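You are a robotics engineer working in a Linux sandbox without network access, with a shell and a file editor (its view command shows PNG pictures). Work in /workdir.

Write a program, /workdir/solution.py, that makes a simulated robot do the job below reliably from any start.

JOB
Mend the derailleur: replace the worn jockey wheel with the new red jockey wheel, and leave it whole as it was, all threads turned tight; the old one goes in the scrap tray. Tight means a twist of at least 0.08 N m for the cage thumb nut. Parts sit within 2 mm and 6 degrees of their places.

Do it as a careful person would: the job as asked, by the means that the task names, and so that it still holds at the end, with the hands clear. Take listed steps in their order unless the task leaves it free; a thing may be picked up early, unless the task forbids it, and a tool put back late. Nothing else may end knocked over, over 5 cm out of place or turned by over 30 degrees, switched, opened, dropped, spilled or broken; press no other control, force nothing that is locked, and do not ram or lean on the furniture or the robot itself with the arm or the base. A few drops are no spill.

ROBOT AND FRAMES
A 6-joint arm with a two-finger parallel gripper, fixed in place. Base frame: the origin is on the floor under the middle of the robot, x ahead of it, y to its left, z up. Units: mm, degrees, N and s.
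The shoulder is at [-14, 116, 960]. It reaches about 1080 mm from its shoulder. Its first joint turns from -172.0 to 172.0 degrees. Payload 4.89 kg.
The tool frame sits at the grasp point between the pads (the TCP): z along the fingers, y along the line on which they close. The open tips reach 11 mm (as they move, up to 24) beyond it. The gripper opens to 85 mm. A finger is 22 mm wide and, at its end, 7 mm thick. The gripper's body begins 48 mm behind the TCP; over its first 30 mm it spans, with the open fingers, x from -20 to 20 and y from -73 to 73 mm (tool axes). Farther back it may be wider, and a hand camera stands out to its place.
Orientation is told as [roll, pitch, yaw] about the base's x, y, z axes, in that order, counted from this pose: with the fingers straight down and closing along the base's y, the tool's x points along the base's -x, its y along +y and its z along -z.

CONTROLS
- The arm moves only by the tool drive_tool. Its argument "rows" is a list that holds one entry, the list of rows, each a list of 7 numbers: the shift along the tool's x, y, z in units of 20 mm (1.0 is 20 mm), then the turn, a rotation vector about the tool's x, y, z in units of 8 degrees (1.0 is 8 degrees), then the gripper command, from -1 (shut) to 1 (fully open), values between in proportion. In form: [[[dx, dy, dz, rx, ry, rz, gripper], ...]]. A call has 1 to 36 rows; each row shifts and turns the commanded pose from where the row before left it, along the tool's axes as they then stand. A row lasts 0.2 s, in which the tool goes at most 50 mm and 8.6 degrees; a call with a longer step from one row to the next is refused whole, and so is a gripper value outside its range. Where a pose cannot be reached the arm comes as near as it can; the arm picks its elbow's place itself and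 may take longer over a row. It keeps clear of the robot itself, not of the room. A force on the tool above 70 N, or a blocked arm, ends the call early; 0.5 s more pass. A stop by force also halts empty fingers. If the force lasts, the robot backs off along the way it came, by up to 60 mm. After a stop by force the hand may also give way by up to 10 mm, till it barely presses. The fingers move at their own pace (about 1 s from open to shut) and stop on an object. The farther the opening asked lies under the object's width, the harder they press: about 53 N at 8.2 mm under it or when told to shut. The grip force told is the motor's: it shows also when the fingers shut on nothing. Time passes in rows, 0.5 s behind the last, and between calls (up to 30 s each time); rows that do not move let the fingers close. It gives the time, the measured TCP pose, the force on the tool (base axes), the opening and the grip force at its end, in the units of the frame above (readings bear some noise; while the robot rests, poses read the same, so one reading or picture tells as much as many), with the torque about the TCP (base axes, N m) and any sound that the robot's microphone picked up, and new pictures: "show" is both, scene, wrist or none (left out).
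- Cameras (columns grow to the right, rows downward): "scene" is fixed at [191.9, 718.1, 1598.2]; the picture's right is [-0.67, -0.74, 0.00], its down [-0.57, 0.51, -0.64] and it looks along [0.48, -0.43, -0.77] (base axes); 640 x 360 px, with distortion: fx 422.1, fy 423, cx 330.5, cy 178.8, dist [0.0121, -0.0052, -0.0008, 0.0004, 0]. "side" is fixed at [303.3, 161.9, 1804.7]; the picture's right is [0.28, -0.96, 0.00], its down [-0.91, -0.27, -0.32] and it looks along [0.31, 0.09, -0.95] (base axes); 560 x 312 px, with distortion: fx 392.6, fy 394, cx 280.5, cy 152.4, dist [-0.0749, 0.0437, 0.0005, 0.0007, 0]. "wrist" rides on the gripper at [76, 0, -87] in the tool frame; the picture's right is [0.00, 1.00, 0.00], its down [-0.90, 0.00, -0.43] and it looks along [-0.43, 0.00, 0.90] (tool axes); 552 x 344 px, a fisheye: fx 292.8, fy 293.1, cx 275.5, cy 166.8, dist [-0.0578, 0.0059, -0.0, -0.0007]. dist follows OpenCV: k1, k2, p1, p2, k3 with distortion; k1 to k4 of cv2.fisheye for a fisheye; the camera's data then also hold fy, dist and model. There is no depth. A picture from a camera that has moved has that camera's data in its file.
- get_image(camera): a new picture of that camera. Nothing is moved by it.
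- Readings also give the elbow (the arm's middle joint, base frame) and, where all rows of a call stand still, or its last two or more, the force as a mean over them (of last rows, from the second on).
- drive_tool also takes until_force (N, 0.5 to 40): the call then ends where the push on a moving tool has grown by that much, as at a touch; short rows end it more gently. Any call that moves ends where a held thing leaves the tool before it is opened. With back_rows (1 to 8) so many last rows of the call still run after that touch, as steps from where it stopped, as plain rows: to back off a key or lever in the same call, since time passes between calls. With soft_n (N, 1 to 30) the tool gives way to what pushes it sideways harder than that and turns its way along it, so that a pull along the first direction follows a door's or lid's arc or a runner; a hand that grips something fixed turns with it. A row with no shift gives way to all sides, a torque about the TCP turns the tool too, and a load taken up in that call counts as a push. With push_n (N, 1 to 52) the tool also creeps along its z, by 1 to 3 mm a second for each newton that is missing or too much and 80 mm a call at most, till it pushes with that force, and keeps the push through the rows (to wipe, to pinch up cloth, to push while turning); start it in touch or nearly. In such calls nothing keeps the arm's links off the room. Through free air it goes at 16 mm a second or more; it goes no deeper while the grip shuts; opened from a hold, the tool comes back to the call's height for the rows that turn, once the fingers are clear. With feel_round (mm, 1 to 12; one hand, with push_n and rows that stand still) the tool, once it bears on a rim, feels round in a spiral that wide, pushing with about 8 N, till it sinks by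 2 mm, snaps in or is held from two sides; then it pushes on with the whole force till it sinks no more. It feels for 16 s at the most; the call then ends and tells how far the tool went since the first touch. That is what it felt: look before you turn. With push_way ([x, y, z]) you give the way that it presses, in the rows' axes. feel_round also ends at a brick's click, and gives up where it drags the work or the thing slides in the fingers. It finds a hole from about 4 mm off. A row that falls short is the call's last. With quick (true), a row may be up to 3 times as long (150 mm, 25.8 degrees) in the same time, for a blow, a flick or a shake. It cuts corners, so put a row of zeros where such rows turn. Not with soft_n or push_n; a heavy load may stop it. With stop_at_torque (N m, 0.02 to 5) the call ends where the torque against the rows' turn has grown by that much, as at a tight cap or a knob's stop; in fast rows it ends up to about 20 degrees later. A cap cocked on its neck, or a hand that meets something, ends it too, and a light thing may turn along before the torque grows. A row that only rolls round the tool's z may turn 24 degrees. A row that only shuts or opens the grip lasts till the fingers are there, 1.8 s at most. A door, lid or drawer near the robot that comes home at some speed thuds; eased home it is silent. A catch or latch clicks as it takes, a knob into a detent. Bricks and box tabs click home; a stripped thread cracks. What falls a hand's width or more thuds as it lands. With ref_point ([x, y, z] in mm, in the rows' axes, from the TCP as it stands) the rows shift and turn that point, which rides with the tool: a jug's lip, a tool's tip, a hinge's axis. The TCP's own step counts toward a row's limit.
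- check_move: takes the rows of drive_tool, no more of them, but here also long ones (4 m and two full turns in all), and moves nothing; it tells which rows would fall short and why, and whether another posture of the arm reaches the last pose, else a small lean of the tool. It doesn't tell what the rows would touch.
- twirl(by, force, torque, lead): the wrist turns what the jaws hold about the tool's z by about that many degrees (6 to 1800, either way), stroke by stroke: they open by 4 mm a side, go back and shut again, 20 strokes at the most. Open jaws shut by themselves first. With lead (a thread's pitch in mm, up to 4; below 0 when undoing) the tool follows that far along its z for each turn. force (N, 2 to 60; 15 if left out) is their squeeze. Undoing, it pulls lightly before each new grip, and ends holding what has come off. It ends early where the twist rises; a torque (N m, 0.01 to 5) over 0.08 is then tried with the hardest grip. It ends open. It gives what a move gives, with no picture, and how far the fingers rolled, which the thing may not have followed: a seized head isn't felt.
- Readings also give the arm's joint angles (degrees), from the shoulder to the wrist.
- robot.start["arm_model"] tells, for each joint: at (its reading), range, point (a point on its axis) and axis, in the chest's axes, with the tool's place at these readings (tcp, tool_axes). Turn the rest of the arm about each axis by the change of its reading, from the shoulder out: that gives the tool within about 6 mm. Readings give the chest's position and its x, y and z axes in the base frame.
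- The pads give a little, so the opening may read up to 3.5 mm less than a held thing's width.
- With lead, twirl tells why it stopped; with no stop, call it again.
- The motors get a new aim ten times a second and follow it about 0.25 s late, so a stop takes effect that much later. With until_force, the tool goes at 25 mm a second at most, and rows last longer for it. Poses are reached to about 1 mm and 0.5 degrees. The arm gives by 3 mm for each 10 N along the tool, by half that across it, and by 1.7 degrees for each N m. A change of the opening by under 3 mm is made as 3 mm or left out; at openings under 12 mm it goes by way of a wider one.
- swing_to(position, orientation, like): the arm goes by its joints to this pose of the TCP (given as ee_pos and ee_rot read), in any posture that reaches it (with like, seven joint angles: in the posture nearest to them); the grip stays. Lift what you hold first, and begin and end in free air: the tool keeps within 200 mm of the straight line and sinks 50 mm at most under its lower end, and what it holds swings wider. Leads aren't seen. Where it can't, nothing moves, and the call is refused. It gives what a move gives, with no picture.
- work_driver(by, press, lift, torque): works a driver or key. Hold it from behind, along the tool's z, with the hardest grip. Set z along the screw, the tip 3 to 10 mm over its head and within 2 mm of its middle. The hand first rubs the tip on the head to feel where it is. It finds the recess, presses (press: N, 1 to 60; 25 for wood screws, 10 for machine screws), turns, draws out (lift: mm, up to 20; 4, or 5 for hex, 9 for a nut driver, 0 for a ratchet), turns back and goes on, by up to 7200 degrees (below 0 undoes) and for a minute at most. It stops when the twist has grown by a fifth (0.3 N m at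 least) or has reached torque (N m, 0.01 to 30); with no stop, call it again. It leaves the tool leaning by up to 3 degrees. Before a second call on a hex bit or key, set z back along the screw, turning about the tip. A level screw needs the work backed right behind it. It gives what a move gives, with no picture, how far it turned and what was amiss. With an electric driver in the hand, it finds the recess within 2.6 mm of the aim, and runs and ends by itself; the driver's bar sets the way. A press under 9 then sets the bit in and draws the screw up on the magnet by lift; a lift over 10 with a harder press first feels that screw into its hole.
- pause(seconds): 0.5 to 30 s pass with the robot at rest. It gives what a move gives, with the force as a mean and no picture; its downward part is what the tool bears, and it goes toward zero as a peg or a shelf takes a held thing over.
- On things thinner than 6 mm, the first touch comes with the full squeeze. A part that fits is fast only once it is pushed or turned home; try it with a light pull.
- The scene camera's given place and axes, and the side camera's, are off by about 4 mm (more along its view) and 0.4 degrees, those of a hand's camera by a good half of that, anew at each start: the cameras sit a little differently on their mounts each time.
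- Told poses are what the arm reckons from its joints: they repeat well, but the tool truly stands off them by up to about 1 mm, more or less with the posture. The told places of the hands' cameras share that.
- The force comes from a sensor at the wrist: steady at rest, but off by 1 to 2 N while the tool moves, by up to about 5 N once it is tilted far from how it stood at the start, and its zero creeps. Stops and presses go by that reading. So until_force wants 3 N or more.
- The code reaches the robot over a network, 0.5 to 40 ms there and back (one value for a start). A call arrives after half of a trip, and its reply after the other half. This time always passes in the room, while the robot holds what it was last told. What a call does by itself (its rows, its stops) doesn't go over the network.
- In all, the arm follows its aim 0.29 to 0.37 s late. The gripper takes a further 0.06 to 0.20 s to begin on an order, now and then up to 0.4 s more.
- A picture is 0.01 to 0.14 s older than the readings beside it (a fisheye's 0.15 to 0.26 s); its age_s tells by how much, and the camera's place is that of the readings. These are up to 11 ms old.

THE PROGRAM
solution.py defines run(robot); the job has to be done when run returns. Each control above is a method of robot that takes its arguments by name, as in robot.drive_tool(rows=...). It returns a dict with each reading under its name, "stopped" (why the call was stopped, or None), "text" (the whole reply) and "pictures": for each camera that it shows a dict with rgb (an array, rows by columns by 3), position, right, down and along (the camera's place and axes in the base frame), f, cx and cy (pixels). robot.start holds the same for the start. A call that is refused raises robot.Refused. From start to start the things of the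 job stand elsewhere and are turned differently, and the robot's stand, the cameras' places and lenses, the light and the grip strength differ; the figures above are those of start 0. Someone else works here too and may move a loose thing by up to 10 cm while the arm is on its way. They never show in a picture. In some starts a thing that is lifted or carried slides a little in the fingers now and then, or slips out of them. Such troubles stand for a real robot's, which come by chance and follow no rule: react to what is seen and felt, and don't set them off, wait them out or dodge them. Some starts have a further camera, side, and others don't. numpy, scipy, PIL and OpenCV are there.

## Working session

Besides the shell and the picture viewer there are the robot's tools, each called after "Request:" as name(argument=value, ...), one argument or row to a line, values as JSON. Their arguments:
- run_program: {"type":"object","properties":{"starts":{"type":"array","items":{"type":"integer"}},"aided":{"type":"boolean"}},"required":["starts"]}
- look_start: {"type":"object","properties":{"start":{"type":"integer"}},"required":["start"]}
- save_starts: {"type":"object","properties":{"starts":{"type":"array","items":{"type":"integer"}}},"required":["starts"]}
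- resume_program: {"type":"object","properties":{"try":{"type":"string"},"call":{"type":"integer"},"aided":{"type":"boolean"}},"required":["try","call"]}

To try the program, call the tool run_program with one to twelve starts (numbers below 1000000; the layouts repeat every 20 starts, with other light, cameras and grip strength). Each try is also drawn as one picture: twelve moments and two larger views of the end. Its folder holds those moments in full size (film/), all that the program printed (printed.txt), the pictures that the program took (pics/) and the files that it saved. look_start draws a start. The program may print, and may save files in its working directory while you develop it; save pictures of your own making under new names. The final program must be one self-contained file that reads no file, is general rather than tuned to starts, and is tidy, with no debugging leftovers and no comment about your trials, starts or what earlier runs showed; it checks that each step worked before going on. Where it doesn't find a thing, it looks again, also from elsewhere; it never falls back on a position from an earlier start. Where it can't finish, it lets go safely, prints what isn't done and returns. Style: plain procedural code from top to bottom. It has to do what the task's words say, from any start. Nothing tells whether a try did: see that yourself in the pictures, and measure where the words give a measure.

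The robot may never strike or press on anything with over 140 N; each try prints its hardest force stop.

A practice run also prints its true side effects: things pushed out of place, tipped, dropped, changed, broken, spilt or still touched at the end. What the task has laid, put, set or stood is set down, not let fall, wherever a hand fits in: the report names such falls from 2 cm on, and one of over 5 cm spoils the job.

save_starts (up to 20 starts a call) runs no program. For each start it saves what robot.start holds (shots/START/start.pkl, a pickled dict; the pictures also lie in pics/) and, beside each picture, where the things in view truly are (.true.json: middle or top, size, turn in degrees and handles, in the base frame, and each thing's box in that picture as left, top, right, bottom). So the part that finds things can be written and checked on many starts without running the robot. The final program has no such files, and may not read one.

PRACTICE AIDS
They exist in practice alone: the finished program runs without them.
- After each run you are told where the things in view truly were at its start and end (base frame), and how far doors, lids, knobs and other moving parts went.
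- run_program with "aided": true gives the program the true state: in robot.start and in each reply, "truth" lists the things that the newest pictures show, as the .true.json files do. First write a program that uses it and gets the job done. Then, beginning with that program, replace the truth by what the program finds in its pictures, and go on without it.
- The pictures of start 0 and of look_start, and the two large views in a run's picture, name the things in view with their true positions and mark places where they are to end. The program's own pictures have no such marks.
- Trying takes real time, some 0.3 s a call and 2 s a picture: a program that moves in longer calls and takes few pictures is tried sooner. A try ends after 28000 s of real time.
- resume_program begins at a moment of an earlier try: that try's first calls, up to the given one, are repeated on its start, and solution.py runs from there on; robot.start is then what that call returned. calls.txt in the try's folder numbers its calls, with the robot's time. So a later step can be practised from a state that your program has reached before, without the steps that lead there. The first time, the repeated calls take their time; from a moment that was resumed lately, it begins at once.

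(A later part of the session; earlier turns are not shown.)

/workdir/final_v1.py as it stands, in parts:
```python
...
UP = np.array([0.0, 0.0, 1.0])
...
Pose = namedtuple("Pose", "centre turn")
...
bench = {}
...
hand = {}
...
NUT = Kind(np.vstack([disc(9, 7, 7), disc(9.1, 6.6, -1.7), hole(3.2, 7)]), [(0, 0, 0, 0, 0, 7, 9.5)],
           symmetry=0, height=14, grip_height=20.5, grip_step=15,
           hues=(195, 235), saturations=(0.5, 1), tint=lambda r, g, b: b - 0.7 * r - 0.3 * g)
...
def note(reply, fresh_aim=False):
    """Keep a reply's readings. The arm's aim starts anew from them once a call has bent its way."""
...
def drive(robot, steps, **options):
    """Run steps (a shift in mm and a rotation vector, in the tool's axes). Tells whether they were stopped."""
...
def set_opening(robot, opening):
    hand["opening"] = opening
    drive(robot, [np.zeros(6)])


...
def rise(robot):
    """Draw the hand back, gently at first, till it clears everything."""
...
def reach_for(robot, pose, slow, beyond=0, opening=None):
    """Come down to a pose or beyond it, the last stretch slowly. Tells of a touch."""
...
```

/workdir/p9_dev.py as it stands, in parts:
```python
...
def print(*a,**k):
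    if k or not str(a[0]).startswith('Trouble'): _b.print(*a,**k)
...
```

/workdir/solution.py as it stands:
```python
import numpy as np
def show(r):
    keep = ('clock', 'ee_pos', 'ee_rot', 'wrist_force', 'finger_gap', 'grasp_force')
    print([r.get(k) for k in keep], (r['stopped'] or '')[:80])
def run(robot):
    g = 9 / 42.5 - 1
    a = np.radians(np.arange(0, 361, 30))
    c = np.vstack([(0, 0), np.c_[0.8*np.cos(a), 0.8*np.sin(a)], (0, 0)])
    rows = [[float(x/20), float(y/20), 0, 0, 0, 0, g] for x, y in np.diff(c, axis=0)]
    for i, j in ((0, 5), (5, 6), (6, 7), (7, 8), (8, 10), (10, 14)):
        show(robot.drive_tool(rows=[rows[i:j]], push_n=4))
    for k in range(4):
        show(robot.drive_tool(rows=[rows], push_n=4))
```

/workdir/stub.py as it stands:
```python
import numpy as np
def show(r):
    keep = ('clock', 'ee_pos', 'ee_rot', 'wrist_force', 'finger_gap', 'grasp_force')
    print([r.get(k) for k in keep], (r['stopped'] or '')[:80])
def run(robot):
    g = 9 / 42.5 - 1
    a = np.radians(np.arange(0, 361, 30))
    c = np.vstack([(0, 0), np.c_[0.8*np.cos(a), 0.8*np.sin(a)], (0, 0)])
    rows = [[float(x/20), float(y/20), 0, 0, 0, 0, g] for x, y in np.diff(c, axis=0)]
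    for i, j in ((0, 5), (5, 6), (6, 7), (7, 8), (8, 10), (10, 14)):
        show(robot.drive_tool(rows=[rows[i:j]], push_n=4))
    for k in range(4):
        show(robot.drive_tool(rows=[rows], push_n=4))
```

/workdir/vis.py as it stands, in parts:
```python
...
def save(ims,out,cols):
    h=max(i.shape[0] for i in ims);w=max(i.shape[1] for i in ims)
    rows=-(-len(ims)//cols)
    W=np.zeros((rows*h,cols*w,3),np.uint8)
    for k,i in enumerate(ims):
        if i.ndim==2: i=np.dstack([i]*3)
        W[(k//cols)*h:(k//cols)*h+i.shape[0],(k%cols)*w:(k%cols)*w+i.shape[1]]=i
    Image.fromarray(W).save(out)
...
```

```bash
cd /workdir && cat final_v1.py > stub.py && cat >> stub.py <<'E'


def run(robot):
    hand.update(part=None, opening=85)
    note(robot.start, fresh_aim=True)
    bench['travel'] = 870
    for y in (313, 387):
        stud = np.array([629.8, y, 824.0])
        reach_for(robot, Pose(stud + NUT.grip_height * UP, np.eye(3)), slow=8, opening=31)
        set_opening(robot, 0)
        note(robot.pause(seconds=1)); z = hand['reply']['ft_torque'][2]; out = []
        for i in range(10):
            drive(robot, [np.r_[0, 0, 0, 0, 0, -0.7], np.zeros(6), np.zeros(6)])
            out.append(round(hand['reply']['ft_torque'][2] - z, 2))
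        print('TWIST', y, out)
        set_opening(robot, 31); note(robot.pause(seconds=1), fresh_aim=True); rise(robot)
E
cp stub.py solution.py
```

```text
(no output)
```

Request:
resume_program(
  try="038_start745",
  call=406,
)

```text
start 745: the program ran to its end; ended at 1402 s after 40 calls; force stops 0; side effects: none; picture: runs/043_start745/film.png
truly, at the start (base frame, mm): black jockey wheel middle [630.0, 387.0, 810.0], turned -90.0 degrees; red jockey wheel middle [625.0, 550.0, 768.0], turned -90.0 degrees; cage plate middle [630.0, 350.0, 815.0], turned -90.0 degrees; cage thumb nut middle [630.0, 387.0, 824.0], turned -90.0 degrees; cage thumb nut middle [630.0, 313.0, 824.0], turned -90.0 degrees; worn jockey wheel middle [630.0, 313.0, 810.0], turned -90.0 degrees; scrap top [635.0, 125.0, 756.0], turned -90.0 degrees
truly, at the end (base frame, mm): black jockey wheel middle [630.0, 386.0, 810.0], turned -90.0 degrees; red jockey wheel middle [630.0, 313.0, 810.0], turned -90.0 degrees; cage plate middle [630.0, 350.0, 815.0], turned -90.0 degrees; cage thumb nut middle [630.0, 387.0, 824.0], turned -17.0 degrees; cage thumb nut middle [630.0, 313.0, 824.0], turned -107.0 degrees; worn jockey wheel middle [635.0, 126.0, 760.0], turned -89.0 degrees; scrap top [635.0, 125.0, 756.0], turned -90.0 degrees; derailleur in its jig middle [630.0, 350.0, 790.0], turned -90.0 degrees; derailleur board middle [615.0, 350.0, 754.0], turned -90.0 degrees; scrap tray middle [635.0, 125.0, 766.0], turned -90.0 degrees; carton leaflet middle [939.0, 580.0, 873.0], turned -90.0 degrees
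TWIST 313 [-0.08, -0.08, -0.08, -0.09, -0.09, -0.09, -0.09, -0.09, -0.1, -0.08]
TWIST 387 [-0.1, -0.1, -0.09, -0.1, -0.08, -0.07, -0.1, -0.07, -0.1, -0.08]
```

Request:
resume_program(
  try="038_start867",
  call=428,
)

```text
start 867: the program ran to its end; ended at 1471 s after 40 calls; force stops 0; side effects: none; picture: runs/044_start867/film.png
truly, at the start (base frame, mm): black jockey wheel middle [630.0, 387.0, 810.0], turned -90.0 degrees; red jockey wheel middle [625.0, 550.0, 768.0], turned -90.0 degrees; cage plate middle [630.0, 350.0, 815.0], turned -90.0 degrees; cage thumb nut middle [630.0, 387.0, 824.0], turned -90.0 degrees; cage thumb nut middle [630.0, 313.0, 824.0], turned -90.0 degrees; worn jockey wheel middle [630.0, 313.0, 810.0], turned -90.0 degrees; scrap top [635.0, 125.0, 756.0], turned -90.0 degrees; scrap tray middle [635.0, 125.0, 766.0], turned -90.0 degrees
truly, at the end (base frame, mm): black jockey wheel middle [630.0, 386.0, 810.0], turned -90.0 degrees; red jockey wheel middle [630.0, 312.0, 810.0], turned -90.0 degrees; cage plate middle [629.0, 350.0, 815.0], turned -90.0 degrees; cage thumb nut middle [630.0, 387.0, 824.0], turned -107.0 degrees; cage thumb nut middle [629.0, 313.0, 824.0], turned 28.0 degrees; worn jockey wheel middle [636.0, 125.0, 760.0], turned -89.0 degrees; scrap top [635.0, 125.0, 756.0], turned -90.0 degrees; derailleur in its jig middle [629.0, 350.0, 790.0], turned -90.0 degrees; derailleur board middle [615.0, 350.0, 754.0], turned -90.0 degrees; scrap tray middle [635.0, 125.0, 766.0], turned -90.0 degrees; carton leaflet middle [939.0, 580.0, 873.0], turned -90.0 degrees; derailleur leaflet middle [957.0, 127.0, 873.0], turned -86.0 degrees
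TWIST 313 [-0.1, -0.11, -0.11, -0.11, -0.12, -0.11, -0.11, -0.11, -0.11, -0.11]
TWIST 387 [-0.09, -0.08, -0.09, -0.1, -0.09, -0.07, -0.09, -0.08, -0.08, -0.08]
```

```bash
cd /workdir && cp final_v1.py solution.py && cmp solution.py runs/038_start988/solution.py && echo restored
```

```text
restored
```

```bash
cd /workdir; cat final_v1.py > stub.py && cat >> stub.py <<'E'


def run(robot):
    hand.update(part=None, opening=85)
    note(robot.start, fresh_aim=True)
    bench['travel'] = 870
    def tz(n=3):
        return np.mean([note(robot.pause(seconds=0.5))['ft_torque'][2] for _ in range(n)])
    for y, plan in ((313, [2] * 15 + [-2] * 6), (387, [-3] * 14 + [3] * 18)):
        stud = np.array([629.8, y, 824.0])
        reach_for(robot, Pose(stud + NUT.grip_height * UP, np.eye(3)), slow=8, opening=31)
        z = tz(6)
        set_opening(robot, 0)
        note(robot.pause(seconds=1)); out = [f"grip {tz() - z:.3f}"]
        for d in plan:
            drive(robot, [np.r_[0, 0, 0, 0, 0, d], np.zeros(6), np.zeros(6)])
            r = hand['reply']
            snd = [l for l in r['text'].split('\n') if 'sound' in l or 'crack' in l]
            out.append(f"{r['ee_rot'][2]:.0f}:{r['ft_torque'][2] - z:.2f}{snd or ''}")
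        print('TWIST', y, f'zero {z:.3f}', ' '.join(out))
        set_opening(robot, 31); note(robot.pause(seconds=1), fresh_aim=True); print('after', round(tz() - z, 3)); rise(robot)
E
cp stub.py solution.py; grep -h "rose to the torque" runs/03[0-7]*/log.txt | cut -c1-420 | head -8; grep -h TWIST runs/022*/log.txt
```

```text
      #367 twirl {'by': 1800, 'force': 20, 'lead': 0.8, 'torque': 0.15} t 1127.1 (629.8 261.8 845.4) (0.0 0.0 -103.5) F (0.1 -0.7 -0.4) Tz 0.03 gap 28.9 0.2 stops so far: 1, the hardest at 70 N | fingers rolled: 97.0 | strokes: 3 | stopped: the twist at the wrist rose to the torque asked for
      #408 twirl {'by': 1800, 'force': 20, 'lead': 0.8, 'torque': 0.15} t 1331.7 (629.7 336.5 845.2) (0.1 0.4 -94.6) F (-0.0 -0.5 -0.3) Tz 0.02 gap 26.8 0.0 stops so far: 1, the hardest at 70 N | fingers rolled: 80.0 | strokes: 3 | stopped: the twist at the wrist rose to the torque asked for
      #390 twirl {'by': 1800, 'force': 20, 'lead': 0.8, 'torque': 0.15} t 1135.2 (629.4 313.6 845.4) (0.1 0.1 -93.3) F (-0.6 -0.0 -0.4) Tz -0.02 gap 26.7 0.2 fingers rolled: 80.0 | strokes: 3 | stopped: the twist at the wrist rose to the torque asked for
      #431 twirl {'by': 1800, 'force': 20, 'lead': 0.8, 'torque': 0.15} t 1341.2 (629.1 386.8 845.8) (0.0 -0.1 -93.3) F (-0.5 0.3 -0.4) Tz -0.03 gap 26.7 0.1 fingers rolled: 80.0 | strokes: 3 | stopped: the twist at the wrist rose to the torque asked for
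      #374 twirl {'by': 1800, 'force': 20, 'lead': 0.8, 'torque': 0.15} t 1105.6 (629.8 313.5 845.3) (0.0 -0.1 -98.4) F (0.8 -0.2 -0.2) Tz 0.0 gap 27.1 0.2 fingers rolled: 80.0 | strokes: 3 | stopped: the twist at the wrist rose to the torque asked for
      #414 twirl {'by': 1800, 'force': 20, 'lead': 0.8, 'torque': 0.15} t 1307.1 (629.4 387.8 845.2) (-0.1 0.4 -94.4) F (0.4 -0.7 -0.7) Tz 0.0 gap 26.9 0.0 fingers rolled: 80.0 | strokes: 3 | stopped: the twist at the wrist rose to the torque asked for
      #238 twirl {'by': 1800, 'force': 20, 'lead': 0.8, 'torque': 0.15} t 911.0 (579.5 262.7 845.6) (0.3 0.0 -90.9) F (-0.5 0.0 0.8) Tz 0.0 gap 28.5 0.1 fingers rolled: 77.0 | strokes: 3 | stopped: the twist at the wrist rose to the torque asked for
      #279 twirl {'by': 1800, 'force': 20, 'lead': 0.8, 'torque': 0.15} t 1116.4 (579.3 336.5 846.8) (0.2 -0.1 -93.1) F (-0.7 0.1 0.3) Tz 0.0 gap 26.9 0.1 fingers rolled: 80.0 | strokes: 3 | stopped: the twist at the wrist rose to the torque asked for
  TWIST [(-0.15, 0.2), (-0.14, 0.9), (-0.15, 1.7), (-0.14, 2.2), (-0.15, 2.9), (-0.13, 3.7), (-0.15, 4.4), (-0.14, 5.3), (-0.13, 5.8), (-0.14, 6.5)]
  TWIST [(-0.12, 0.4), (-0.14, 1.1), (-0.14, 1.9), (-0.13, 2.7), (-0.15, 3.4), (-0.13, 4.2), (-0.14, 4.7), (-0.14, 5.4), (-0.11, 6.2), (-0.14, 7.0)]
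  TWIST [(-0.15, 0.4), (-0.15, 1.2), (-0.15, 1.9), (-0.15, 2.7), (-0.16, 3.2), (-0.15, 4.0), (-0.14, 4.8), (-0.15, 5.5), (-0.13, 6.0), (-0.12, 6.9)]
  TWIST [(-0.11, 0.4), (-0.13, 1.2), (-0.11, 1.9), (-0.11, 2.7), (-0.11, 3.5), (-0.12, 4.2), (-0.1, 5.0), (-0.11, 5.4), (-0.12, 6.2), (-0.09, 6.9)]
```

Request:
resume_program(
  try="038_start745",
  call=406,
)

```text
start 745: the program ran to its end; ended at 1468 s after 97 calls; force stops 0; side effects: none; picture: runs/045_start745/film.png
truly, at the start (base frame, mm): black jockey wheel middle [630.0, 387.0, 810.0], turned -90.0 degrees; red jockey wheel middle [625.0, 550.0, 768.0], turned -90.0 degrees; cage plate middle [630.0, 350.0, 815.0], turned -90.0 degrees; cage thumb nut middle [630.0, 387.0, 824.0], turned -90.0 degrees; cage thumb nut middle [630.0, 313.0, 824.0], turned -90.0 degrees; worn jockey wheel middle [630.0, 313.0, 810.0], turned -90.0 degrees; scrap top [635.0, 125.0, 756.0], turned -90.0 degrees
truly, at the end (base frame, mm): black jockey wheel middle [630.0, 386.0, 810.0], turned -90.0 degrees; red jockey wheel middle [629.0, 312.0, 810.0], turned -90.0 degrees; cage plate middle [630.0, 350.0, 815.0], turned -90.0 degrees; cage thumb nut middle [630.0, 387.0, 824.0], turned -24.0 degrees; cage thumb nut middle [629.0, 313.0, 824.0], turned -103.0 degrees; worn jockey wheel middle [635.0, 126.0, 760.0], turned -89.0 degrees; scrap top [635.0, 125.0, 756.0], turned -90.0 degrees; derailleur in its jig middle [629.0, 350.0, 790.0], turned -90.0 degrees; derailleur board middle [615.0, 350.0, 754.0], turned -90.0 degrees; scrap tray middle [635.0, 125.0, 766.0], turned -90.0 degrees; carton leaflet middle [939.0, 580.0, 873.0], turned -90.0 degrees
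TWIST 313 zero 0.028 grip -0.068 -1:0.11 -4:0.19 -5:0.32 -7:0.41 -9:0.32 -11:0.30 -13:0.25 -15:0.28 -17:0.25 -20:0.20 -21:0.19 -23:0.17 -25:0.13 -28:0.12 -30:0.11 -28:-0.11 -26:-0.14 -24:-0.14 -22:-0.14 -20:-0.14 -18:-0.13
after -0.008
TWIST 387 zero 0.042 grip -0.042 3:-0.16 6:-0.17 8:-0.15 12:-0.12 15:-0.09 18:-0.09 21:-0.07 24:-0.06 27:-0.06 30:-0.06 33:-0.03 36:-0.04 39:-0.04 42:-0.04 39:-0.01 36:-0.00 33:-0.01 30:-0.02 27:-0.00 24:0.03 21:0.01 18:0.06 15:0.07 12:0.06 9:0.07 6:0.10 3:0.12 0:0.11 -3:0.14 -5:0.38 -9:0.32 -12:0.31
after -0.015
```

```bash
cd /workdir && cp final_v1.py solution.py && cmp solution.py runs/038_start988/solution.py && echo restored; python3 - <<'E'
from PIL import Image
ims=[Image.open(f'/workdir/runs/038_start{s}/film.png').crop((0,600,1280,1000)) for s in (482,503,624,745,867)]
o=Image.new('RGB',(1280,400*len(ims)))
for i,m in enumerate(ims): o.paste(m,(0,400*i))
o.resize((1024,320*len(ims))).save('/workdir/ends038.png')
E
```

```text
restored
```

View /workdir/ends038.png

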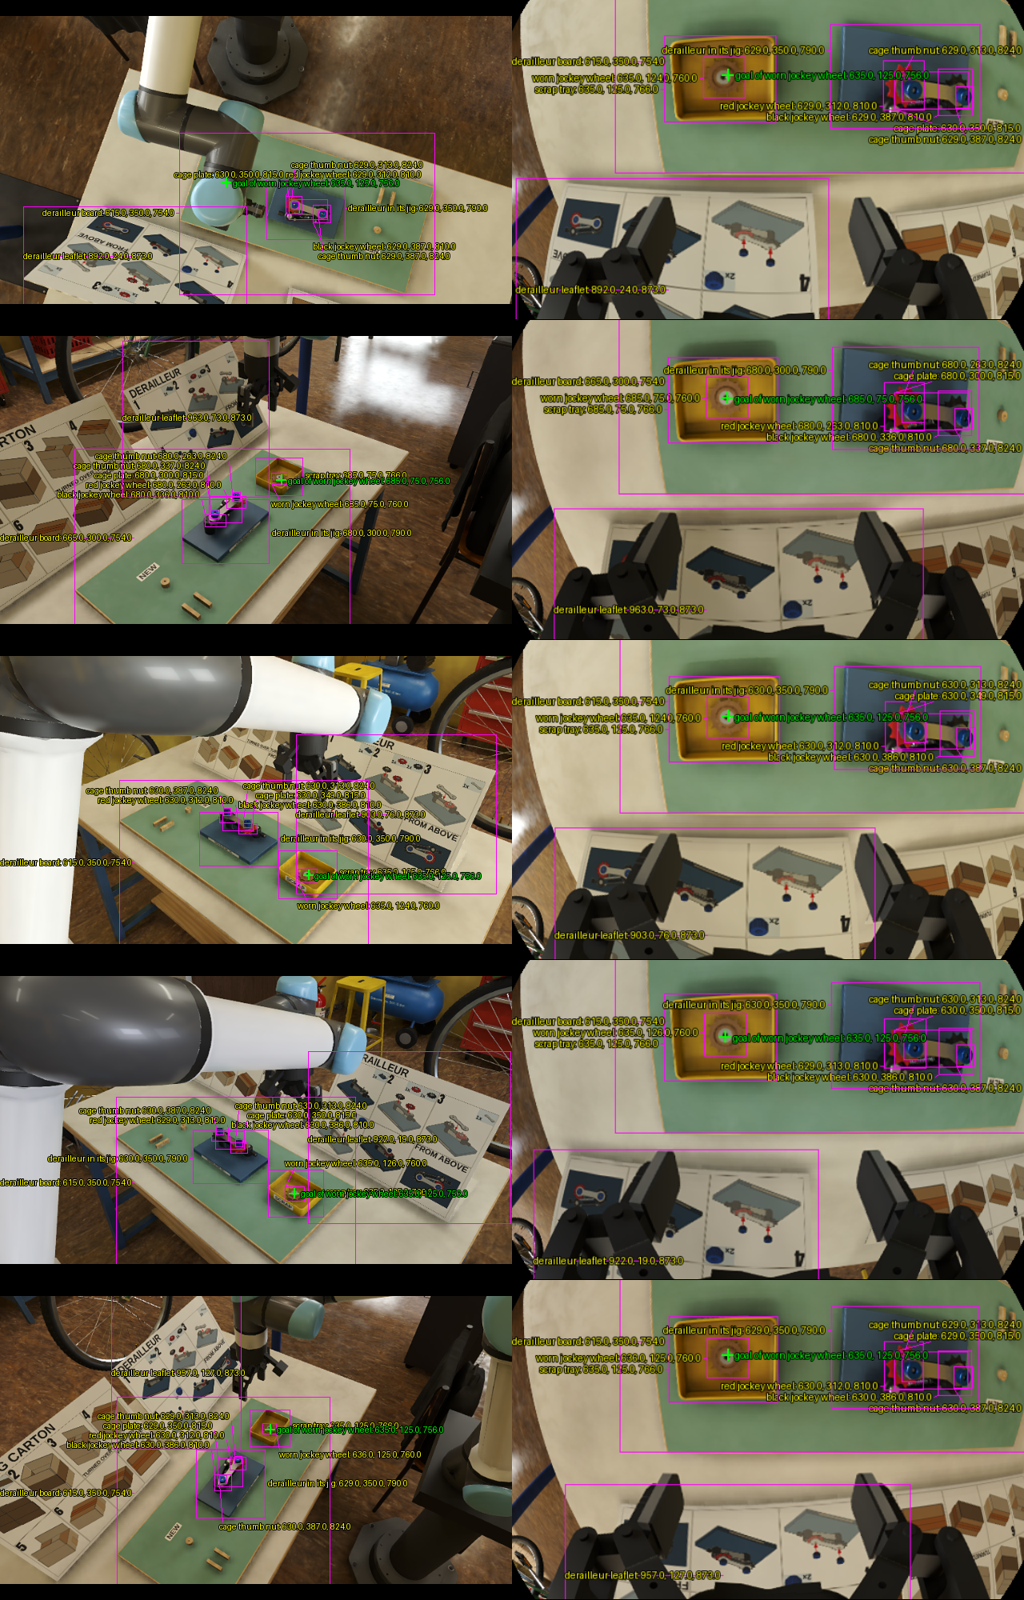

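Request:
run_program(
  starts=[1009,1130,1251,1372,1493,1614,1735,1856,1977,2098],
)

```text
start 1009: the program ran to its end; ended at 1265 s after 372 calls; force stops 0; side effects: none; picture: runs/046_start1009/film.png
truly, at the start (base frame, mm): black jockey wheel middle [630.0, 387.0, 810.0], turned -90.0 degrees; red jockey wheel middle [625.0, 550.0, 768.0], turned -90.0 degrees; cage plate middle [630.0, 350.0, 815.0], turned -90.0 degrees; cage thumb nut middle [630.0, 387.0, 824.0], turned -90.0 degrees; cage thumb nut middle [630.0, 313.0, 824.0], turned -90.0 degrees; worn jockey wheel middle [630.0, 313.0, 810.0], turned -90.0 degrees; scrap top [635.0, 125.0, 756.0], turned -90.0 degrees; scrap tray middle [635.0, 125.0, 766.0], turned -90.0 degrees; derailleur in its jig middle [630.0, 350.0, 790.0], turned -90.0 degrees; derailleur board middle [615.0, 350.0, 754.0], turned -90.0 degrees; derailleur leaflet middle [933.0, 82.0, 873.0], turned -103.0 degrees
truly, at the end (base frame, mm): black jockey wheel middle [630.0, 386.0, 810.0], turned -90.0 degrees; red jockey wheel middle [629.0, 312.0, 810.0], turned -88.0 degrees; cage plate middle [629.0, 350.0, 815.0], turned -90.0 degrees; cage thumb nut middle [629.0, 387.0, 824.0], turned -114.0 degrees; cage thumb nut middle [629.0, 313.0, 824.0], turned -114.0 degrees; worn jockey wheel middle [635.0, 125.0, 760.0], turned -89.0 degrees; scrap top [635.0, 125.0, 756.0], turned -90.0 degrees; scrap tray middle [635.0, 125.0, 766.0], turned -90.0 degrees; derailleur in its jig middle [629.0, 350.0, 790.0], turned -90.0 degrees; derailleur board middle [615.0, 350.0, 754.0], turned -90.0 degrees; derailleur leaflet middle [933.0, 82.0, 873.0], turned -103.0 degrees
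Trouble: the cage plate has slipped out of the fingers.
Trouble: the fingers did not close on the cage plate.
Trouble: the cage plate has slipped out of the fingers.
The derailleur is mended.

start 1130: the program ran to its end; ended at 1611 s after 540 calls; force stops 0; side effects: none; picture: runs/046_start1130/film.png
truly, at the start (base frame, mm): black jockey wheel middle [680.0, 387.0, 810.0], turned -90.0 degrees; red jockey wheel middle [675.0, 550.0, 768.0], turned -90.0 degrees; cage plate middle [680.0, 350.0, 815.0], turned -90.0 degrees; cage thumb nut middle [680.0, 387.0, 824.0], turned -90.0 degrees; cage thumb nut middle [680.0, 313.0, 824.0], turned -90.0 degrees; worn jockey wheel middle [680.0, 313.0, 810.0], turned -90.0 degrees; scrap top [685.0, 125.0, 756.0], turned -90.0 degrees; derailleur in its jig middle [680.0, 350.0, 790.0], turned -90.0 degrees; derailleur board middle [665.0, 350.0, 754.0], turned -90.0 degrees
truly, at the end (base frame, mm): black jockey wheel middle [680.0, 386.0, 810.0], turned -90.0 degrees; red jockey wheel middle [680.0, 312.0, 810.0], turned -90.0 degrees; cage plate middle [679.0, 350.0, 815.0], turned -90.0 degrees; cage thumb nut middle [680.0, 387.0, 824.0], turned -113.0 degrees; cage thumb nut middle [680.0, 313.0, 824.0], turned 68.0 degrees; worn jockey wheel middle [686.0, 125.0, 760.0], turned -89.0 degrees; scrap top [685.0, 125.0, 756.0], turned -90.0 degrees; scrap tray middle [685.0, 125.0, 766.0], turned -90.0 degrees; derailleur in its jig middle [680.0, 350.0, 790.0], turned -90.0 degrees; derailleur board middle [665.0, 350.0, 754.0], turned -90.0 degrees; derailleur leaflet middle [959.0, 72.0, 873.0], turned -96.0 degrees
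Trouble: the thumb nut has slipped out of the fingers.
Trouble: the thumb nut has slipped out of the fingers.
Trouble: a thumb nut has fallen over.
Trouble: the fingers did not close on the thumb nut.
The derailleur is mended.

start 1251: the program ran to its end; ended at 1183 s after 304 calls; force stops 0; side effects: none; picture: runs/046_start1251/film.png
truly, at the start (base frame, mm): black jockey wheel middle [630.0, 337.0, 810.0], turned -90.0 degrees; red jockey wheel middle [625.0, 500.0, 768.0], turned -90.0 degrees; cage plate middle [630.0, 300.0, 815.0], turned -90.0 degrees; cage thumb nut middle [630.0, 337.0, 824.0], turned -90.0 degrees; cage thumb nut middle [630.0, 263.0, 824.0], turned -90.0 degrees; worn jockey wheel middle [630.0, 263.0, 810.0], turned -90.0 degrees; scrap top [635.0, 75.0, 756.0], turned -90.0 degrees; scrap tray middle [635.0, 75.0, 766.0], turned -90.0 degrees; derailleur in its jig middle [630.0, 300.0, 790.0], turned -90.0 degrees; derailleur board middle [615.0, 300.0, 754.0], turned -90.0 degrees
truly, at the end (base frame, mm): black jockey wheel middle [629.0, 337.0, 810.0], turned -90.0 degrees; red jockey wheel middle [630.0, 262.0, 810.0], turned -90.0 degrees; cage plate middle [630.0, 300.0, 815.0], turned -90.0 degrees; cage thumb nut middle [629.0, 337.0, 824.0], turned -113.0 degrees; cage thumb nut middle [630.0, 263.0, 824.0], turned -125.0 degrees; worn jockey wheel middle [636.0, 75.0, 760.0], turned -89.0 degrees; scrap top [635.0, 75.0, 756.0], turned -90.0 degrees; scrap tray middle [635.0, 75.0, 766.0], turned -90.0 degrees; derailleur in its jig middle [630.0, 300.0, 790.0], turned -90.0 degrees; derailleur board middle [615.0, 300.0, 754.0], turned -90.0 degrees; derailleur leaflet middle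 [943.0, 9.0, 873.0], turned -103.0 degrees
The derailleur is mended.

start 1372: the program ran to its end; ended at 1256 s after 353 calls; force stops 0; side effects: none; picture: runs/046_start1372/film.png
truly, at the start (base frame, mm): black jockey wheel middle [630.0, 387.0, 810.0], turned -90.0 degrees; red jockey wheel middle [625.0, 550.0, 768.0], turned -90.0 degrees; cage plate middle [630.0, 350.0, 815.0], turned -90.0 degrees; cage thumb nut middle [630.0, 387.0, 824.0], turned -90.0 degrees; cage thumb nut middle [630.0, 313.0, 824.0], turned -90.0 degrees; worn jockey wheel middle [630.0, 313.0, 810.0], turned -90.0 degrees; scrap top [635.0, 125.0, 756.0], turned -90.0 degrees; scrap tray middle [635.0, 125.0, 766.0], turned -90.0 degrees; derailleur in its jig middle [630.0, 350.0, 790.0], turned -90.0 degrees; derailleur board middle [615.0, 350.0, 754.0], turned -90.0 degrees; derailleur leaflet middle [941.0, 93.0, 873.0], turned -88.0 degrees
truly, at the end (base frame, mm): black jockey wheel middle [630.0, 386.0, 810.0], turned -90.0 degrees; red jockey wheel middle [630.0, 312.0, 810.0], turned -90.0 degrees; cage plate middle [630.0, 349.0, 815.0], turned -90.0 degrees; cage thumb nut middle [630.0, 386.0, 824.0], turned -114.0 degrees; cage thumb nut middle [630.0, 312.0, 824.0], turned -103.0 degrees; worn jockey wheel middle [636.0, 124.0, 760.0], turned -89.0 degrees; scrap top [635.0, 125.0, 756.0], turned -90.0 degrees; scrap tray middle [635.0, 125.0, 766.0], turned -90.0 degrees; derailleur in its jig middle [630.0, 349.0, 790.0], turned -90.0 degrees; derailleur board middle [615.0, 350.0, 754.0], turned -90.0 degrees; derailleur leaflet middle [941.0, 93.0, 873.0], turned -88.0 degrees
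Trouble: the thumb nut has slipped out of the fingers.
Trouble: the thumb nut sits askew in the fingers.
The derailleur is mended.

start 1493: the program ran to its end; ended at 1113 s after 297 calls; force stops 0; side effects: none; picture: runs/046_start1493/film.png
truly, at the start (base frame, mm): black jockey wheel middle [630.0, 387.0, 810.0], turned -90.0 degrees; red jockey wheel middle [625.0, 550.0, 768.0], turned -90.0 degrees; cage plate middle [630.0, 350.0, 815.0], turned -90.0 degrees; cage thumb nut middle [630.0, 387.0, 824.0], turned -90.0 degrees; cage thumb nut middle [630.0, 313.0, 824.0], turned -90.0 degrees; worn jockey wheel middle [630.0, 313.0, 810.0], turned -90.0 degrees; scrap top [635.0, 125.0, 756.0], turned -90.0 degrees; derailleur board middle [615.0, 350.0, 754.0], turned -90.0 degrees; derailleur in its jig middle [630.0, 350.0, 790.0], turned -90.0 degrees
truly, at the end (base frame, mm): black jockey wheel middle [629.0, 386.0, 810.0], turned -90.0 degrees; red jockey wheel middle [630.0, 312.0, 810.0], turned -90.0 degrees; cage plate middle [629.0, 349.0, 815.0], turned -90.0 degrees; cage thumb nut middle [629.0, 387.0, 824.0], turned -113.0 degrees; cage thumb nut middle [629.0, 313.0, 824.0], turned -113.0 degrees; worn jockey wheel middle [635.0, 125.0, 760.0], turned -89.0 degrees; scrap top [635.0, 125.0, 756.0], turned -90.0 degrees; scrap tray middle [635.0, 125.0, 766.0], turned -90.0 degrees; derailleur in its jig middle [629.0, 350.0, 790.0], turned -90.0 degrees; derailleur board middle [615.0, 350.0, 754.0], turned -90.0 degrees; derailleur leaflet middle [949.0, 49.0, 873.0], turned -103.0 degrees
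The derailleur is mended.

start 1614: the program ran to its end; ended at 1259 s after 363 calls; force stops 0; side effects: none; picture: runs/046_start1614/film.png
truly, at the start (base frame, mm): black jockey wheel middle [680.0, 337.0, 810.0], turned -90.0 degrees; red jockey wheel middle [675.0, 500.0, 768.0], turned -90.0 degrees; cage plate middle [680.0, 300.0, 815.0], turned -90.0 degrees; cage thumb nut middle [680.0, 337.0, 824.0], turned -90.0 degrees; cage thumb nut middle [680.0, 263.0, 824.0], turned -90.0 degrees; worn jockey wheel middle [680.0, 263.0, 810.0], turned -90.0 degrees; scrap top [685.0, 75.0, 756.0], turned -90.0 degrees
truly, at the end (base frame, mm): black jockey wheel middle [680.0, 336.0, 810.0], turned -90.0 degrees; red jockey wheel middle [679.0, 263.0, 810.0], turned -90.0 degrees; cage plate middle [680.0, 300.0, 815.0], turned -90.0 degrees; cage thumb nut middle [680.0, 337.0, 824.0], turned -91.0 degrees; cage thumb nut middle [679.0, 263.0, 824.0], turned -128.0 degrees; worn jockey wheel middle [685.0, 75.0, 760.0], turned -89.0 degrees; scrap top [685.0, 75.0, 756.0], turned -90.0 degrees; scrap tray middle [685.0, 75.0, 766.0], turned -90.0 degrees; derailleur in its jig middle [680.0, 300.0, 790.0], turned -90.0 degrees; derailleur board middle [665.0, 300.0, 754.0], turned -90.0 degrees; derailleur leaflet middle [950.0, -8.0, 873.0], turned -84.0 degrees
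Trouble: the thumb nut has slipped out of the fingers.
Trouble: the cage plate has slipped out of the fingers.
Trouble: the fingers did not close on the cage plate.
The derailleur is mended.

start 1735: the program ran to its end; ended at 1169 s after 301 calls; force stops 0; side effects: none; picture: runs/046_start1735/film.png
truly, at the start (base frame, mm): black jockey wheel middle [730.0, 337.0, 810.0], turned -90.0 degrees; red jockey wheel middle [725.0, 500.0, 768.0], turned -90.0 degrees; cage plate middle [730.0, 300.0, 815.0], turned -90.0 degrees; cage thumb nut middle [730.0, 337.0, 824.0], turned -90.0 degrees; cage thumb nut middle [730.0, 263.0, 824.0], turned -90.0 degrees; worn jockey wheel middle [730.0, 263.0, 810.0], turned -90.0 degrees; scrap top [735.0, 75.0, 756.0], turned -90.0 degrees; scrap tray middle [735.0, 75.0, 766.0], turned -90.0 degrees
truly, at the end (base frame, mm): black jockey wheel middle [729.0, 337.0, 810.0], turned -90.0 degrees; red jockey wheel middle [730.0, 262.0, 810.0], turned -90.0 degrees; cage plate middle [729.0, 300.0, 815.0], turned -90.0 degrees; cage thumb nut middle [729.0, 337.0, 824.0], turned -109.0 degrees; cage thumb nut middle [729.0, 263.0, 824.0], turned -132.0 degrees; worn jockey wheel middle [735.0, 75.0, 760.0], turned -89.0 degrees; scrap top [735.0, 75.0, 756.0], turned -90.0 degrees; scrap tray middle [735.0, 75.0, 766.0], turned -90.0 degrees; derailleur in its jig middle [729.0, 300.0, 790.0], turned -90.0 degrees; derailleur board middle [715.0, 300.0, 754.0], turned -90.0 degrees; derailleur leaflet middle [1047.0, 60.0, 873.0], turned -76.0 degrees
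The derailleur is mended.

start 1856: the program ran to its end; ended at 1508 s after 492 calls; force stops 0; side effects: none; picture: runs/046_start1856/film.png
truly, at the start (base frame, mm): black jockey wheel middle [680.0, 387.0, 810.0], turned -90.0 degrees; red jockey wheel middle [675.0, 550.0, 768.0], turned -90.0 degrees; cage plate middle [680.0, 350.0, 815.0], turned -90.0 degrees; cage thumb nut middle [680.0, 387.0, 824.0], turned -90.0 degrees; cage thumb nut middle [680.0, 313.0, 824.0], turned -90.0 degrees; worn jockey wheel middle [680.0, 313.0, 810.0], turned -90.0 degrees; scrap top [685.0, 125.0, 756.0], turned -90.0 degrees
truly, at the end (base frame, mm): black jockey wheel middle [680.0, 386.0, 810.0], turned -90.0 degrees; red jockey wheel middle [680.0, 312.0, 810.0], turned -90.0 degrees; cage plate middle [680.0, 349.0, 815.0], turned -90.0 degrees; cage thumb nut middle [680.0, 386.0, 824.0], turned -113.0 degrees; cage thumb nut middle [680.0, 312.0, 824.0], turned 112.0 degrees; worn jockey wheel middle [686.0, 126.0, 760.0], turned -89.0 degrees; scrap top [685.0, 125.0, 756.0], turned -90.0 degrees; scrap tray middle [685.0, 125.0, 766.0], turned -90.0 degrees; derailleur in its jig middle [680.0, 349.0, 790.0], turned -90.0 degrees; derailleur board middle [665.0, 350.0, 754.0], turned -90.0 degrees; derailleur leaflet middle [981.0, 32.0, 873.0], turned -98.0 degrees
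Trouble: the fingers did not close on the thumb nut.
Trouble: the thumb nut has slipped out of the fingers.
Trouble: the thumb nut has slipped out of the fingers.
The derailleur is mended.

start 1977: the program ran to its end; ended at 1118 s after 301 calls; force stops 0; side effects: none; picture: runs/046_start1977/film.png
truly, at the start (base frame, mm): black jockey wheel middle [630.0, 337.0, 810.0], turned -90.0 degrees; red jockey wheel middle [625.0, 500.0, 768.0], turned -90.0 degrees; cage plate middle [630.0, 300.0, 815.0], turned -90.0 degrees; cage thumb nut middle [630.0, 337.0, 824.0], turned -90.0 degrees; cage thumb nut middle [630.0, 263.0, 824.0], turned -90.0 degrees; worn jockey wheel middle [630.0, 263.0, 810.0], turned -90.0 degrees; scrap top [635.0, 75.0, 756.0], turned -90.0 degrees; scrap tray middle [635.0, 75.0, 766.0], turned -90.0 degrees; derailleur in its jig middle [630.0, 300.0, 790.0], turned -90.0 degrees; derailleur leaflet middle [902.0, -40.0, 873.0], turned -95.0 degrees; derailleur board middle [615.0, 300.0, 754.0], turned -90.0 degrees
truly, at the end (base frame, mm): black jockey wheel middle [630.0, 337.0, 810.0], turned -90.0 degrees; red jockey wheel middle [630.0, 263.0, 810.0], turned -33.0 degrees; cage plate middle [630.0, 300.0, 815.0], turned -90.0 degrees; cage thumb nut middle [630.0, 337.0, 824.0], turned -113.0 degrees; cage thumb nut middle [630.0, 263.0, 824.0], turned -129.0 degrees; worn jockey wheel middle [634.0, 75.0, 760.0], turned -89.0 degrees; scrap top [635.0, 75.0, 756.0], turned -90.0 degrees; scrap tray middle [635.0, 75.0, 766.0], turned -90.0 degrees; derailleur in its jig middle [630.0, 300.0, 790.0], turned -90.0 degrees; derailleur board middle [615.0, 300.0, 754.0], turned -90.0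 degrees; derailleur leaflet middle [902.0, -40.0, 873.0], turned -95.0 degrees
The derailleur is mended.

start 2098: the program ran to its end; ended at 1144 s after 300 calls; force stops 0; side effects: none; picture: runs/046_start2098/film.png
truly, at the start (base frame, mm): black jockey wheel middle [630.0, 387.0, 810.0], turned -90.0 degrees; red jockey wheel middle [625.0, 550.0, 768.0], turned -90.0 degrees; cage plate middle [630.0, 350.0, 815.0], turned -90.0 degrees; cage thumb nut middle [630.0, 387.0, 824.0], turned -90.0 degrees; cage thumb nut middle [630.0, 313.0, 824.0], turned -90.0 degrees; worn jockey wheel middle [630.0, 313.0, 810.0], turned -90.0 degrees; scrap top [635.0, 125.0, 756.0], turned -90.0 degrees; scrap tray middle [635.0, 125.0, 766.0], turned -90.0 degrees; derailleur leaflet middle [924.0, 46.0, 873.0], turned -102.0 degrees
truly, at the end (base frame, mm): black jockey wheel middle [630.0, 386.0, 810.0], turned -90.0 degrees; red jockey wheel middle [630.0, 312.0, 810.0], turned -90.0 degrees; cage plate middle [630.0, 349.0, 815.0], turned -90.0 degrees; cage thumb nut middle [630.0, 387.0, 824.0], turned -114.0 degrees; cage thumb nut middle [630.0, 313.0, 824.0], turned -114.0 degrees; worn jockey wheel middle [635.0, 125.0, 760.0], turned -89.0 degrees; scrap top [635.0, 125.0, 756.0], turned -90.0 degrees; scrap tray middle [635.0, 125.0, 766.0], turned -90.0 degrees; derailleur in its jig middle [630.0, 350.0, 790.0], turned -90.0 degrees; derailleur board middle [615.0, 350.0, 754.0], turned -90.0 degrees; derailleur leaflet middle [924.0, 46.0, 873.0], turned -102.0 degrees
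The derailleur is mended.
```

```bash
cd /workdir; sed -n 100,215p runs/046_start1977/calls.txt | awk '{printf "%s:%.1f%s ", $1,$2-p,($4=="drive_tool"?"":substr($4,1,1)); p=$2} END{print ""}'; echo; sed -n 100,215p runs/046_start2098/calls.txt | awk '{printf "%s:%.1f%s ", $1,$2-p,($4=="drive_tool"?"":substr($4,1,1)); p=$2} END{print ""}'; paste <(grep get_image runs/046_start1977/calls.txt | cut -d' ' -f1) <(ls runs/046_start1977/pics | grep png | grep -v '^000') | tr '\t\n' '= '; cat mont.py; grep -n -A6 "^WORN_WHEEL\|^NEW_WHEEL" p1_head.py
```

```text
100:528.3 101:3.6 102:2.8 103:1.2 104:2.0 105:1.4 106:4.2 107:0.0g 108:1.7 109:0.0g 110:2.1 111:0.1g 112:1.4 113:0.0g 114:2.8 115:0.1g 116:1.6 117:0.0g 118:2.7 119:0.8 120:1.8 121:3.4 122:2.0 123:2.0 124:1.0 125:2.5 126:0.0g 127:1.7 128:0.0g 129:1.7 130:4.0 131:3.3 132:1.2 133:2.0 134:1.6 135:1.2 136:0.0g 137:1.6 138:0.1g 139:2.1 140:0.0g 141:1.6 142:0.0g 143:3.3 144:0.0g 145:1.6 146:0.0g 147:2.3 148:0.0g 149:1.6 150:0.1g 151:2.5 152:0.8 153:3.6 154:3.4 155:1.9 156:2.0 157:1.4 158:2.4 159:0.0g 160:1.2 161:1.4 162:2.0 163:2.2 164:3.3 165:1.7 166:2.0 167:1.0 168:1.2 169:0.0g 170:1.4 171:0.0g 172:2.4 173:0.1g 174:1.6 175:0.0g 176:2.3 177:0.0g 178:1.4 179:0.1g 180:5.5 181:0.8 182:3.6 183:2.8 184:1.7 185:2.0 186:1.4 187:2.4 188:0.0g 189:3.2 190:1.4 191:4.9 192:3.4 193:3.4 194:1.0 195:2.0 196:1.0 197:1.0 198:0.8 199:1.6 200:2.0 201:1.8 202:2.0 203:1.0 204:1.2 205:0.8 206:1.6 207:2.2 208:1.8 209:2.0 210:1.0 211:0.8 212:1.0 213:3.2 214:0.0g 215:1.4 

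100:546.7 101:3.0 102:1.3 103:2.0 104:1.4 105:4.3 106:0.0g 107:1.7 108:0.0g 109:2.1 110:0.1g 111:1.4 112:0.0g 113:2.8 114:0.0g 115:1.5 116:0.0g 117:2.8 118:0.9 119:1.8 120:3.5 121:1.2 122:2.1 123:1.0 124:2.4 125:0.0g 126:1.5 127:0.0g 128:1.8 129:4.0 130:2.9 131:1.2 132:2.1 133:1.6 134:1.3 135:0.0g 136:1.5 137:0.0g 138:2.2 139:0.0g 140:1.7 141:0.0g 142:3.2 143:0.0g 144:1.5 145:0.0g 146:2.1 147:0.0g 148:1.5 149:0.0g 150:2.5 151:0.8 152:3.7 153:3.4 154:2.1 155:2.0 156:1.5 157:2.4 158:0.0g 159:1.2 160:1.4 161:4.2 162:3.4 163:3.5 164:1.0 165:2.0 166:1.1 167:1.2 168:0.0g 169:1.7 170:0.0g 171:2.5 172:0.0g 173:1.7 174:0.0g 175:2.3 176:0.0g 177:1.7 178:0.0g 179:5.5 180:0.8 181:3.7 182:2.8 183:1.9 184:2.0 185:1.5 186:2.4 187:0.0g 188:3.1 189:1.4 190:4.8 191:1.0 192:2.1 193:1.0 194:1.0 195:0.9 196:1.6 197:2.1 198:1.8 199:2.0 200:1.1 201:0.8 202:1.1 203:1.2 204:0.9 205:1.6 206:2.1 207:1.9 208:2.0 209:1.1 210:3.2 211:0.0g 212:1.7 213:0.0g 214:2.6 215:0.0g 
1=001_scene.png 3=003_wrist.png 5=005_wrist.png 7=008_wrist.png 9=010_wrist.png 11=013_wrist.png 13=015_wrist.png 22=027_wrist.png 24=029_wrist.png 26=032_wrist.png 28=034_wrist.png 30=036_wrist.png 32=039_wrist.png 34=041_wrist.png 36=043_wrist.png 38=046_wrist.png 59=072_wrist.png 61=074_wrist.png 63=076_wrist.png 65=078_wrist.png 67=080_wrist.png 90=107_wrist.png 92=109_wrist.png 107=126_wrist.png 109=128_wrist.png 111=130_wrist.png 113=132_wrist.png 115=134_wrist.png 117=136_wrist.png 126=146_wrist.png 128=148_wrist.png 136=156_wrist.png 138=158_wrist.png 140=160_wrist.png 142=162_wrist.png 144=164_wrist.png 146=166_wrist.png 148=169_wrist.png 150=171_wrist.png 159=180_wrist.png 169=191_wrist.png 171=193_wrist.png 173=195_wrist.png 175=197_wrist.png 177=199_wrist.png 179=201_wrist.png 188=210_wrist.png 214=238_wrist.png 216=240_wrist.png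 218=242_wrist.png 220=244_wrist.png 222=246_wrist.png 224=248_wrist.png 233=257_wrist.png 254=281_wrist.png 256=283_wrist.png 258=285_wrist.png 260=287_wrist.png 262=289_wrist.png 264=291_wrist.png 273=301_wrist.png 294=324_wrist.png 296=326_wrist.png 298=328_wrist.png 300=330_wrist.png import sys,pickle,numpy as np,cv2
from PIL import Image
def load(f):
    if f.endswith('.pkl'): return pickle.load(open(f,'rb'))['rgb']
    return np.array(Image.open(f).convert('RGB'))
out,cols,sc=sys.argv[1],int(sys.argv[2]),float(sys.argv[3])
ims=[load(f) for f in sys.argv[4:]]
ims=[cv2.resize(i,None,fx=sc,fy=sc,interpolation=cv2.INTER_CUBIC) for i in ims]
h=max(i.shape[0] for i in ims);w=max(i.shape[1] for i in ims)
rows=-(-len(ims)//cols)
W=np.zeros((rows*h,cols*w,3),np.uint8)
for k,i in enumerate(ims): W[(k//cols)*h:(k//cols)*h+i.shape[0],(k%cols)*w:(k%cols)*w+i.shape[1]]=i
Image.fromarray(W).save(out)
174:WORN_WHEEL = Kind(wheel_outline([-16.4, -6, 0, 5], [18.6, 19.1, 23, 19.1]), [(0, 0, 0, 0, 0, 4, 23.5)],
175-                  symmetry=TOOTH, height=8, grip_height=17.7, grip_step=TOOTH / 2,
176-                  hues=(22, 52), saturations=(0.35, 0.69), tint=None)
177:NEW_WHEEL = WORN_WHEEL._replace(outline=wheel_outline([-16.4, -8, 0, 8], [18.8, 19.8, 23.3, 19.8]),
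178-                                hues=(-15, 18), saturations=(0.3, 1), tint=lambda r, g, b: r - g)
179-TRAY = Kind(block(45, 55, 14), TRAY_BODY,
180-            symmetry=180, height=28, grip_height=None, grip_step=None,
181-            hues=(36, 64), saturations=(0.55, 1), tint=lambda r, g, b: 0.7 * r + 0.3 * g - b)
182-JIG_BASE = Kind(block(54.5, 94.8, 6.5), [(0, 0, 0, 55, 95, 6.5, 0)],
183-                symmetry=180, height=13, grip_height=None, grip_step=None,
```

```bash
cd /workdir && P=runs/046_start1977/pics; python3 mont.py m1977.png 2 1.3 $P/191_wrist.png $P/193_wrist.png $P/210_wrist.png $P/238_wrist.png $P/281_wrist.png $P/324_wrist.png; grep -n -E "red j|feel_round|push_n|STEP" runs/036_start19/log.txt | cut -c1-200 | grep -v refine | sed -n 1,60p
```

```text
1:STEP measure_derailleur call 0 t 0.0
22:      #18 drive {'push_n': 4} t 28.8 (580.5 336.8 855.5) (-0.1 0.0 0.0) F (-0.8 -0.1 4.0) Tz -0.01 gap 0.0 41.9 
41:STEP park_nut call 28 t 45.7
84:STEP park_nut call 57 t 280.5
127:STEP take_off_plate call 86 t 516.8
172:STEP scrap_worn_wheel call 103 t 553.8
234:STEP fit_new_wheel call 140 t 606.2
248:    recog red j (575.1 500.5 768.6)(0.0 0.0 16.1) sup 1.00 col 1.00
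268:      #161 drive {'push_n': 4} t 643.2 (580.3 262.7 834.2) (0.2 -0.1 0.3) F (0.7 0.1 0.2) Tz -0.01 gap 46.1 39.8 
269:      #162 drive {'push_n': 4} t 646.6 (580.2 262.6 828.9) (0.1 -0.2 0.2) F (1.4 -0.9 3.1) Tz 0.0 gap 46.1 40.4 
279:    recog red j (580.0 263.1 810.6)(0.0 -0.0 17.0) sup 0.97 col 1.00
281:STEP fit_plate call 169 t 654.0
338:      #197 drive {'push_n': 4} t 700.9 (580.1 282.7 841.2) (0.0 0.1 90.2) F (-0.5 0.5 3.5) Tz -0.03 gap 0.0 41.6 
346:      #204 drive {'push_n': 4} t 711.9 (580.0 318.4 841.0) (-0.3 -0.2 89.7) F (-0.6 0.7 3.4) Tz 0.0 gap 0.0 41.7 
350:STEP fit_nut call 206 t 715.0
395:      #231 drive {'push_n': 5} t 752.9 (580.2 262.7 847.1) (0.1 0.1 0.1) F (0.4 0.3 2.3) Tz -0.04 gap 18.9 41.1 
410:      #245 drive {'push_n': 4} t 923.0 (580.3 262.8 855.5) (0.2 0.0 -0.1) F (-1.0 0.2 3.5) Tz 0.02 gap 0.0 41.2 
414:STEP fit_nut call 247 t 925.5
459:      #272 drive {'push_n': 5} t 961.5 (579.6 336.9 847.7) (0.2 -0.1 -0.4) F (0.3 1.1 3.1) Tz 0.0 gap 17.6 30.2 
474:      #286 drive {'push_n': 4} t 1128.4 (580.2 336.1 855.3) (0.2 -0.1 -0.1) F (-1.0 -0.4 3.4) Tz 0.03 gap 0.0 42.1 
478:STEP scrap_worn_wheel call 288 t 1130.9
```

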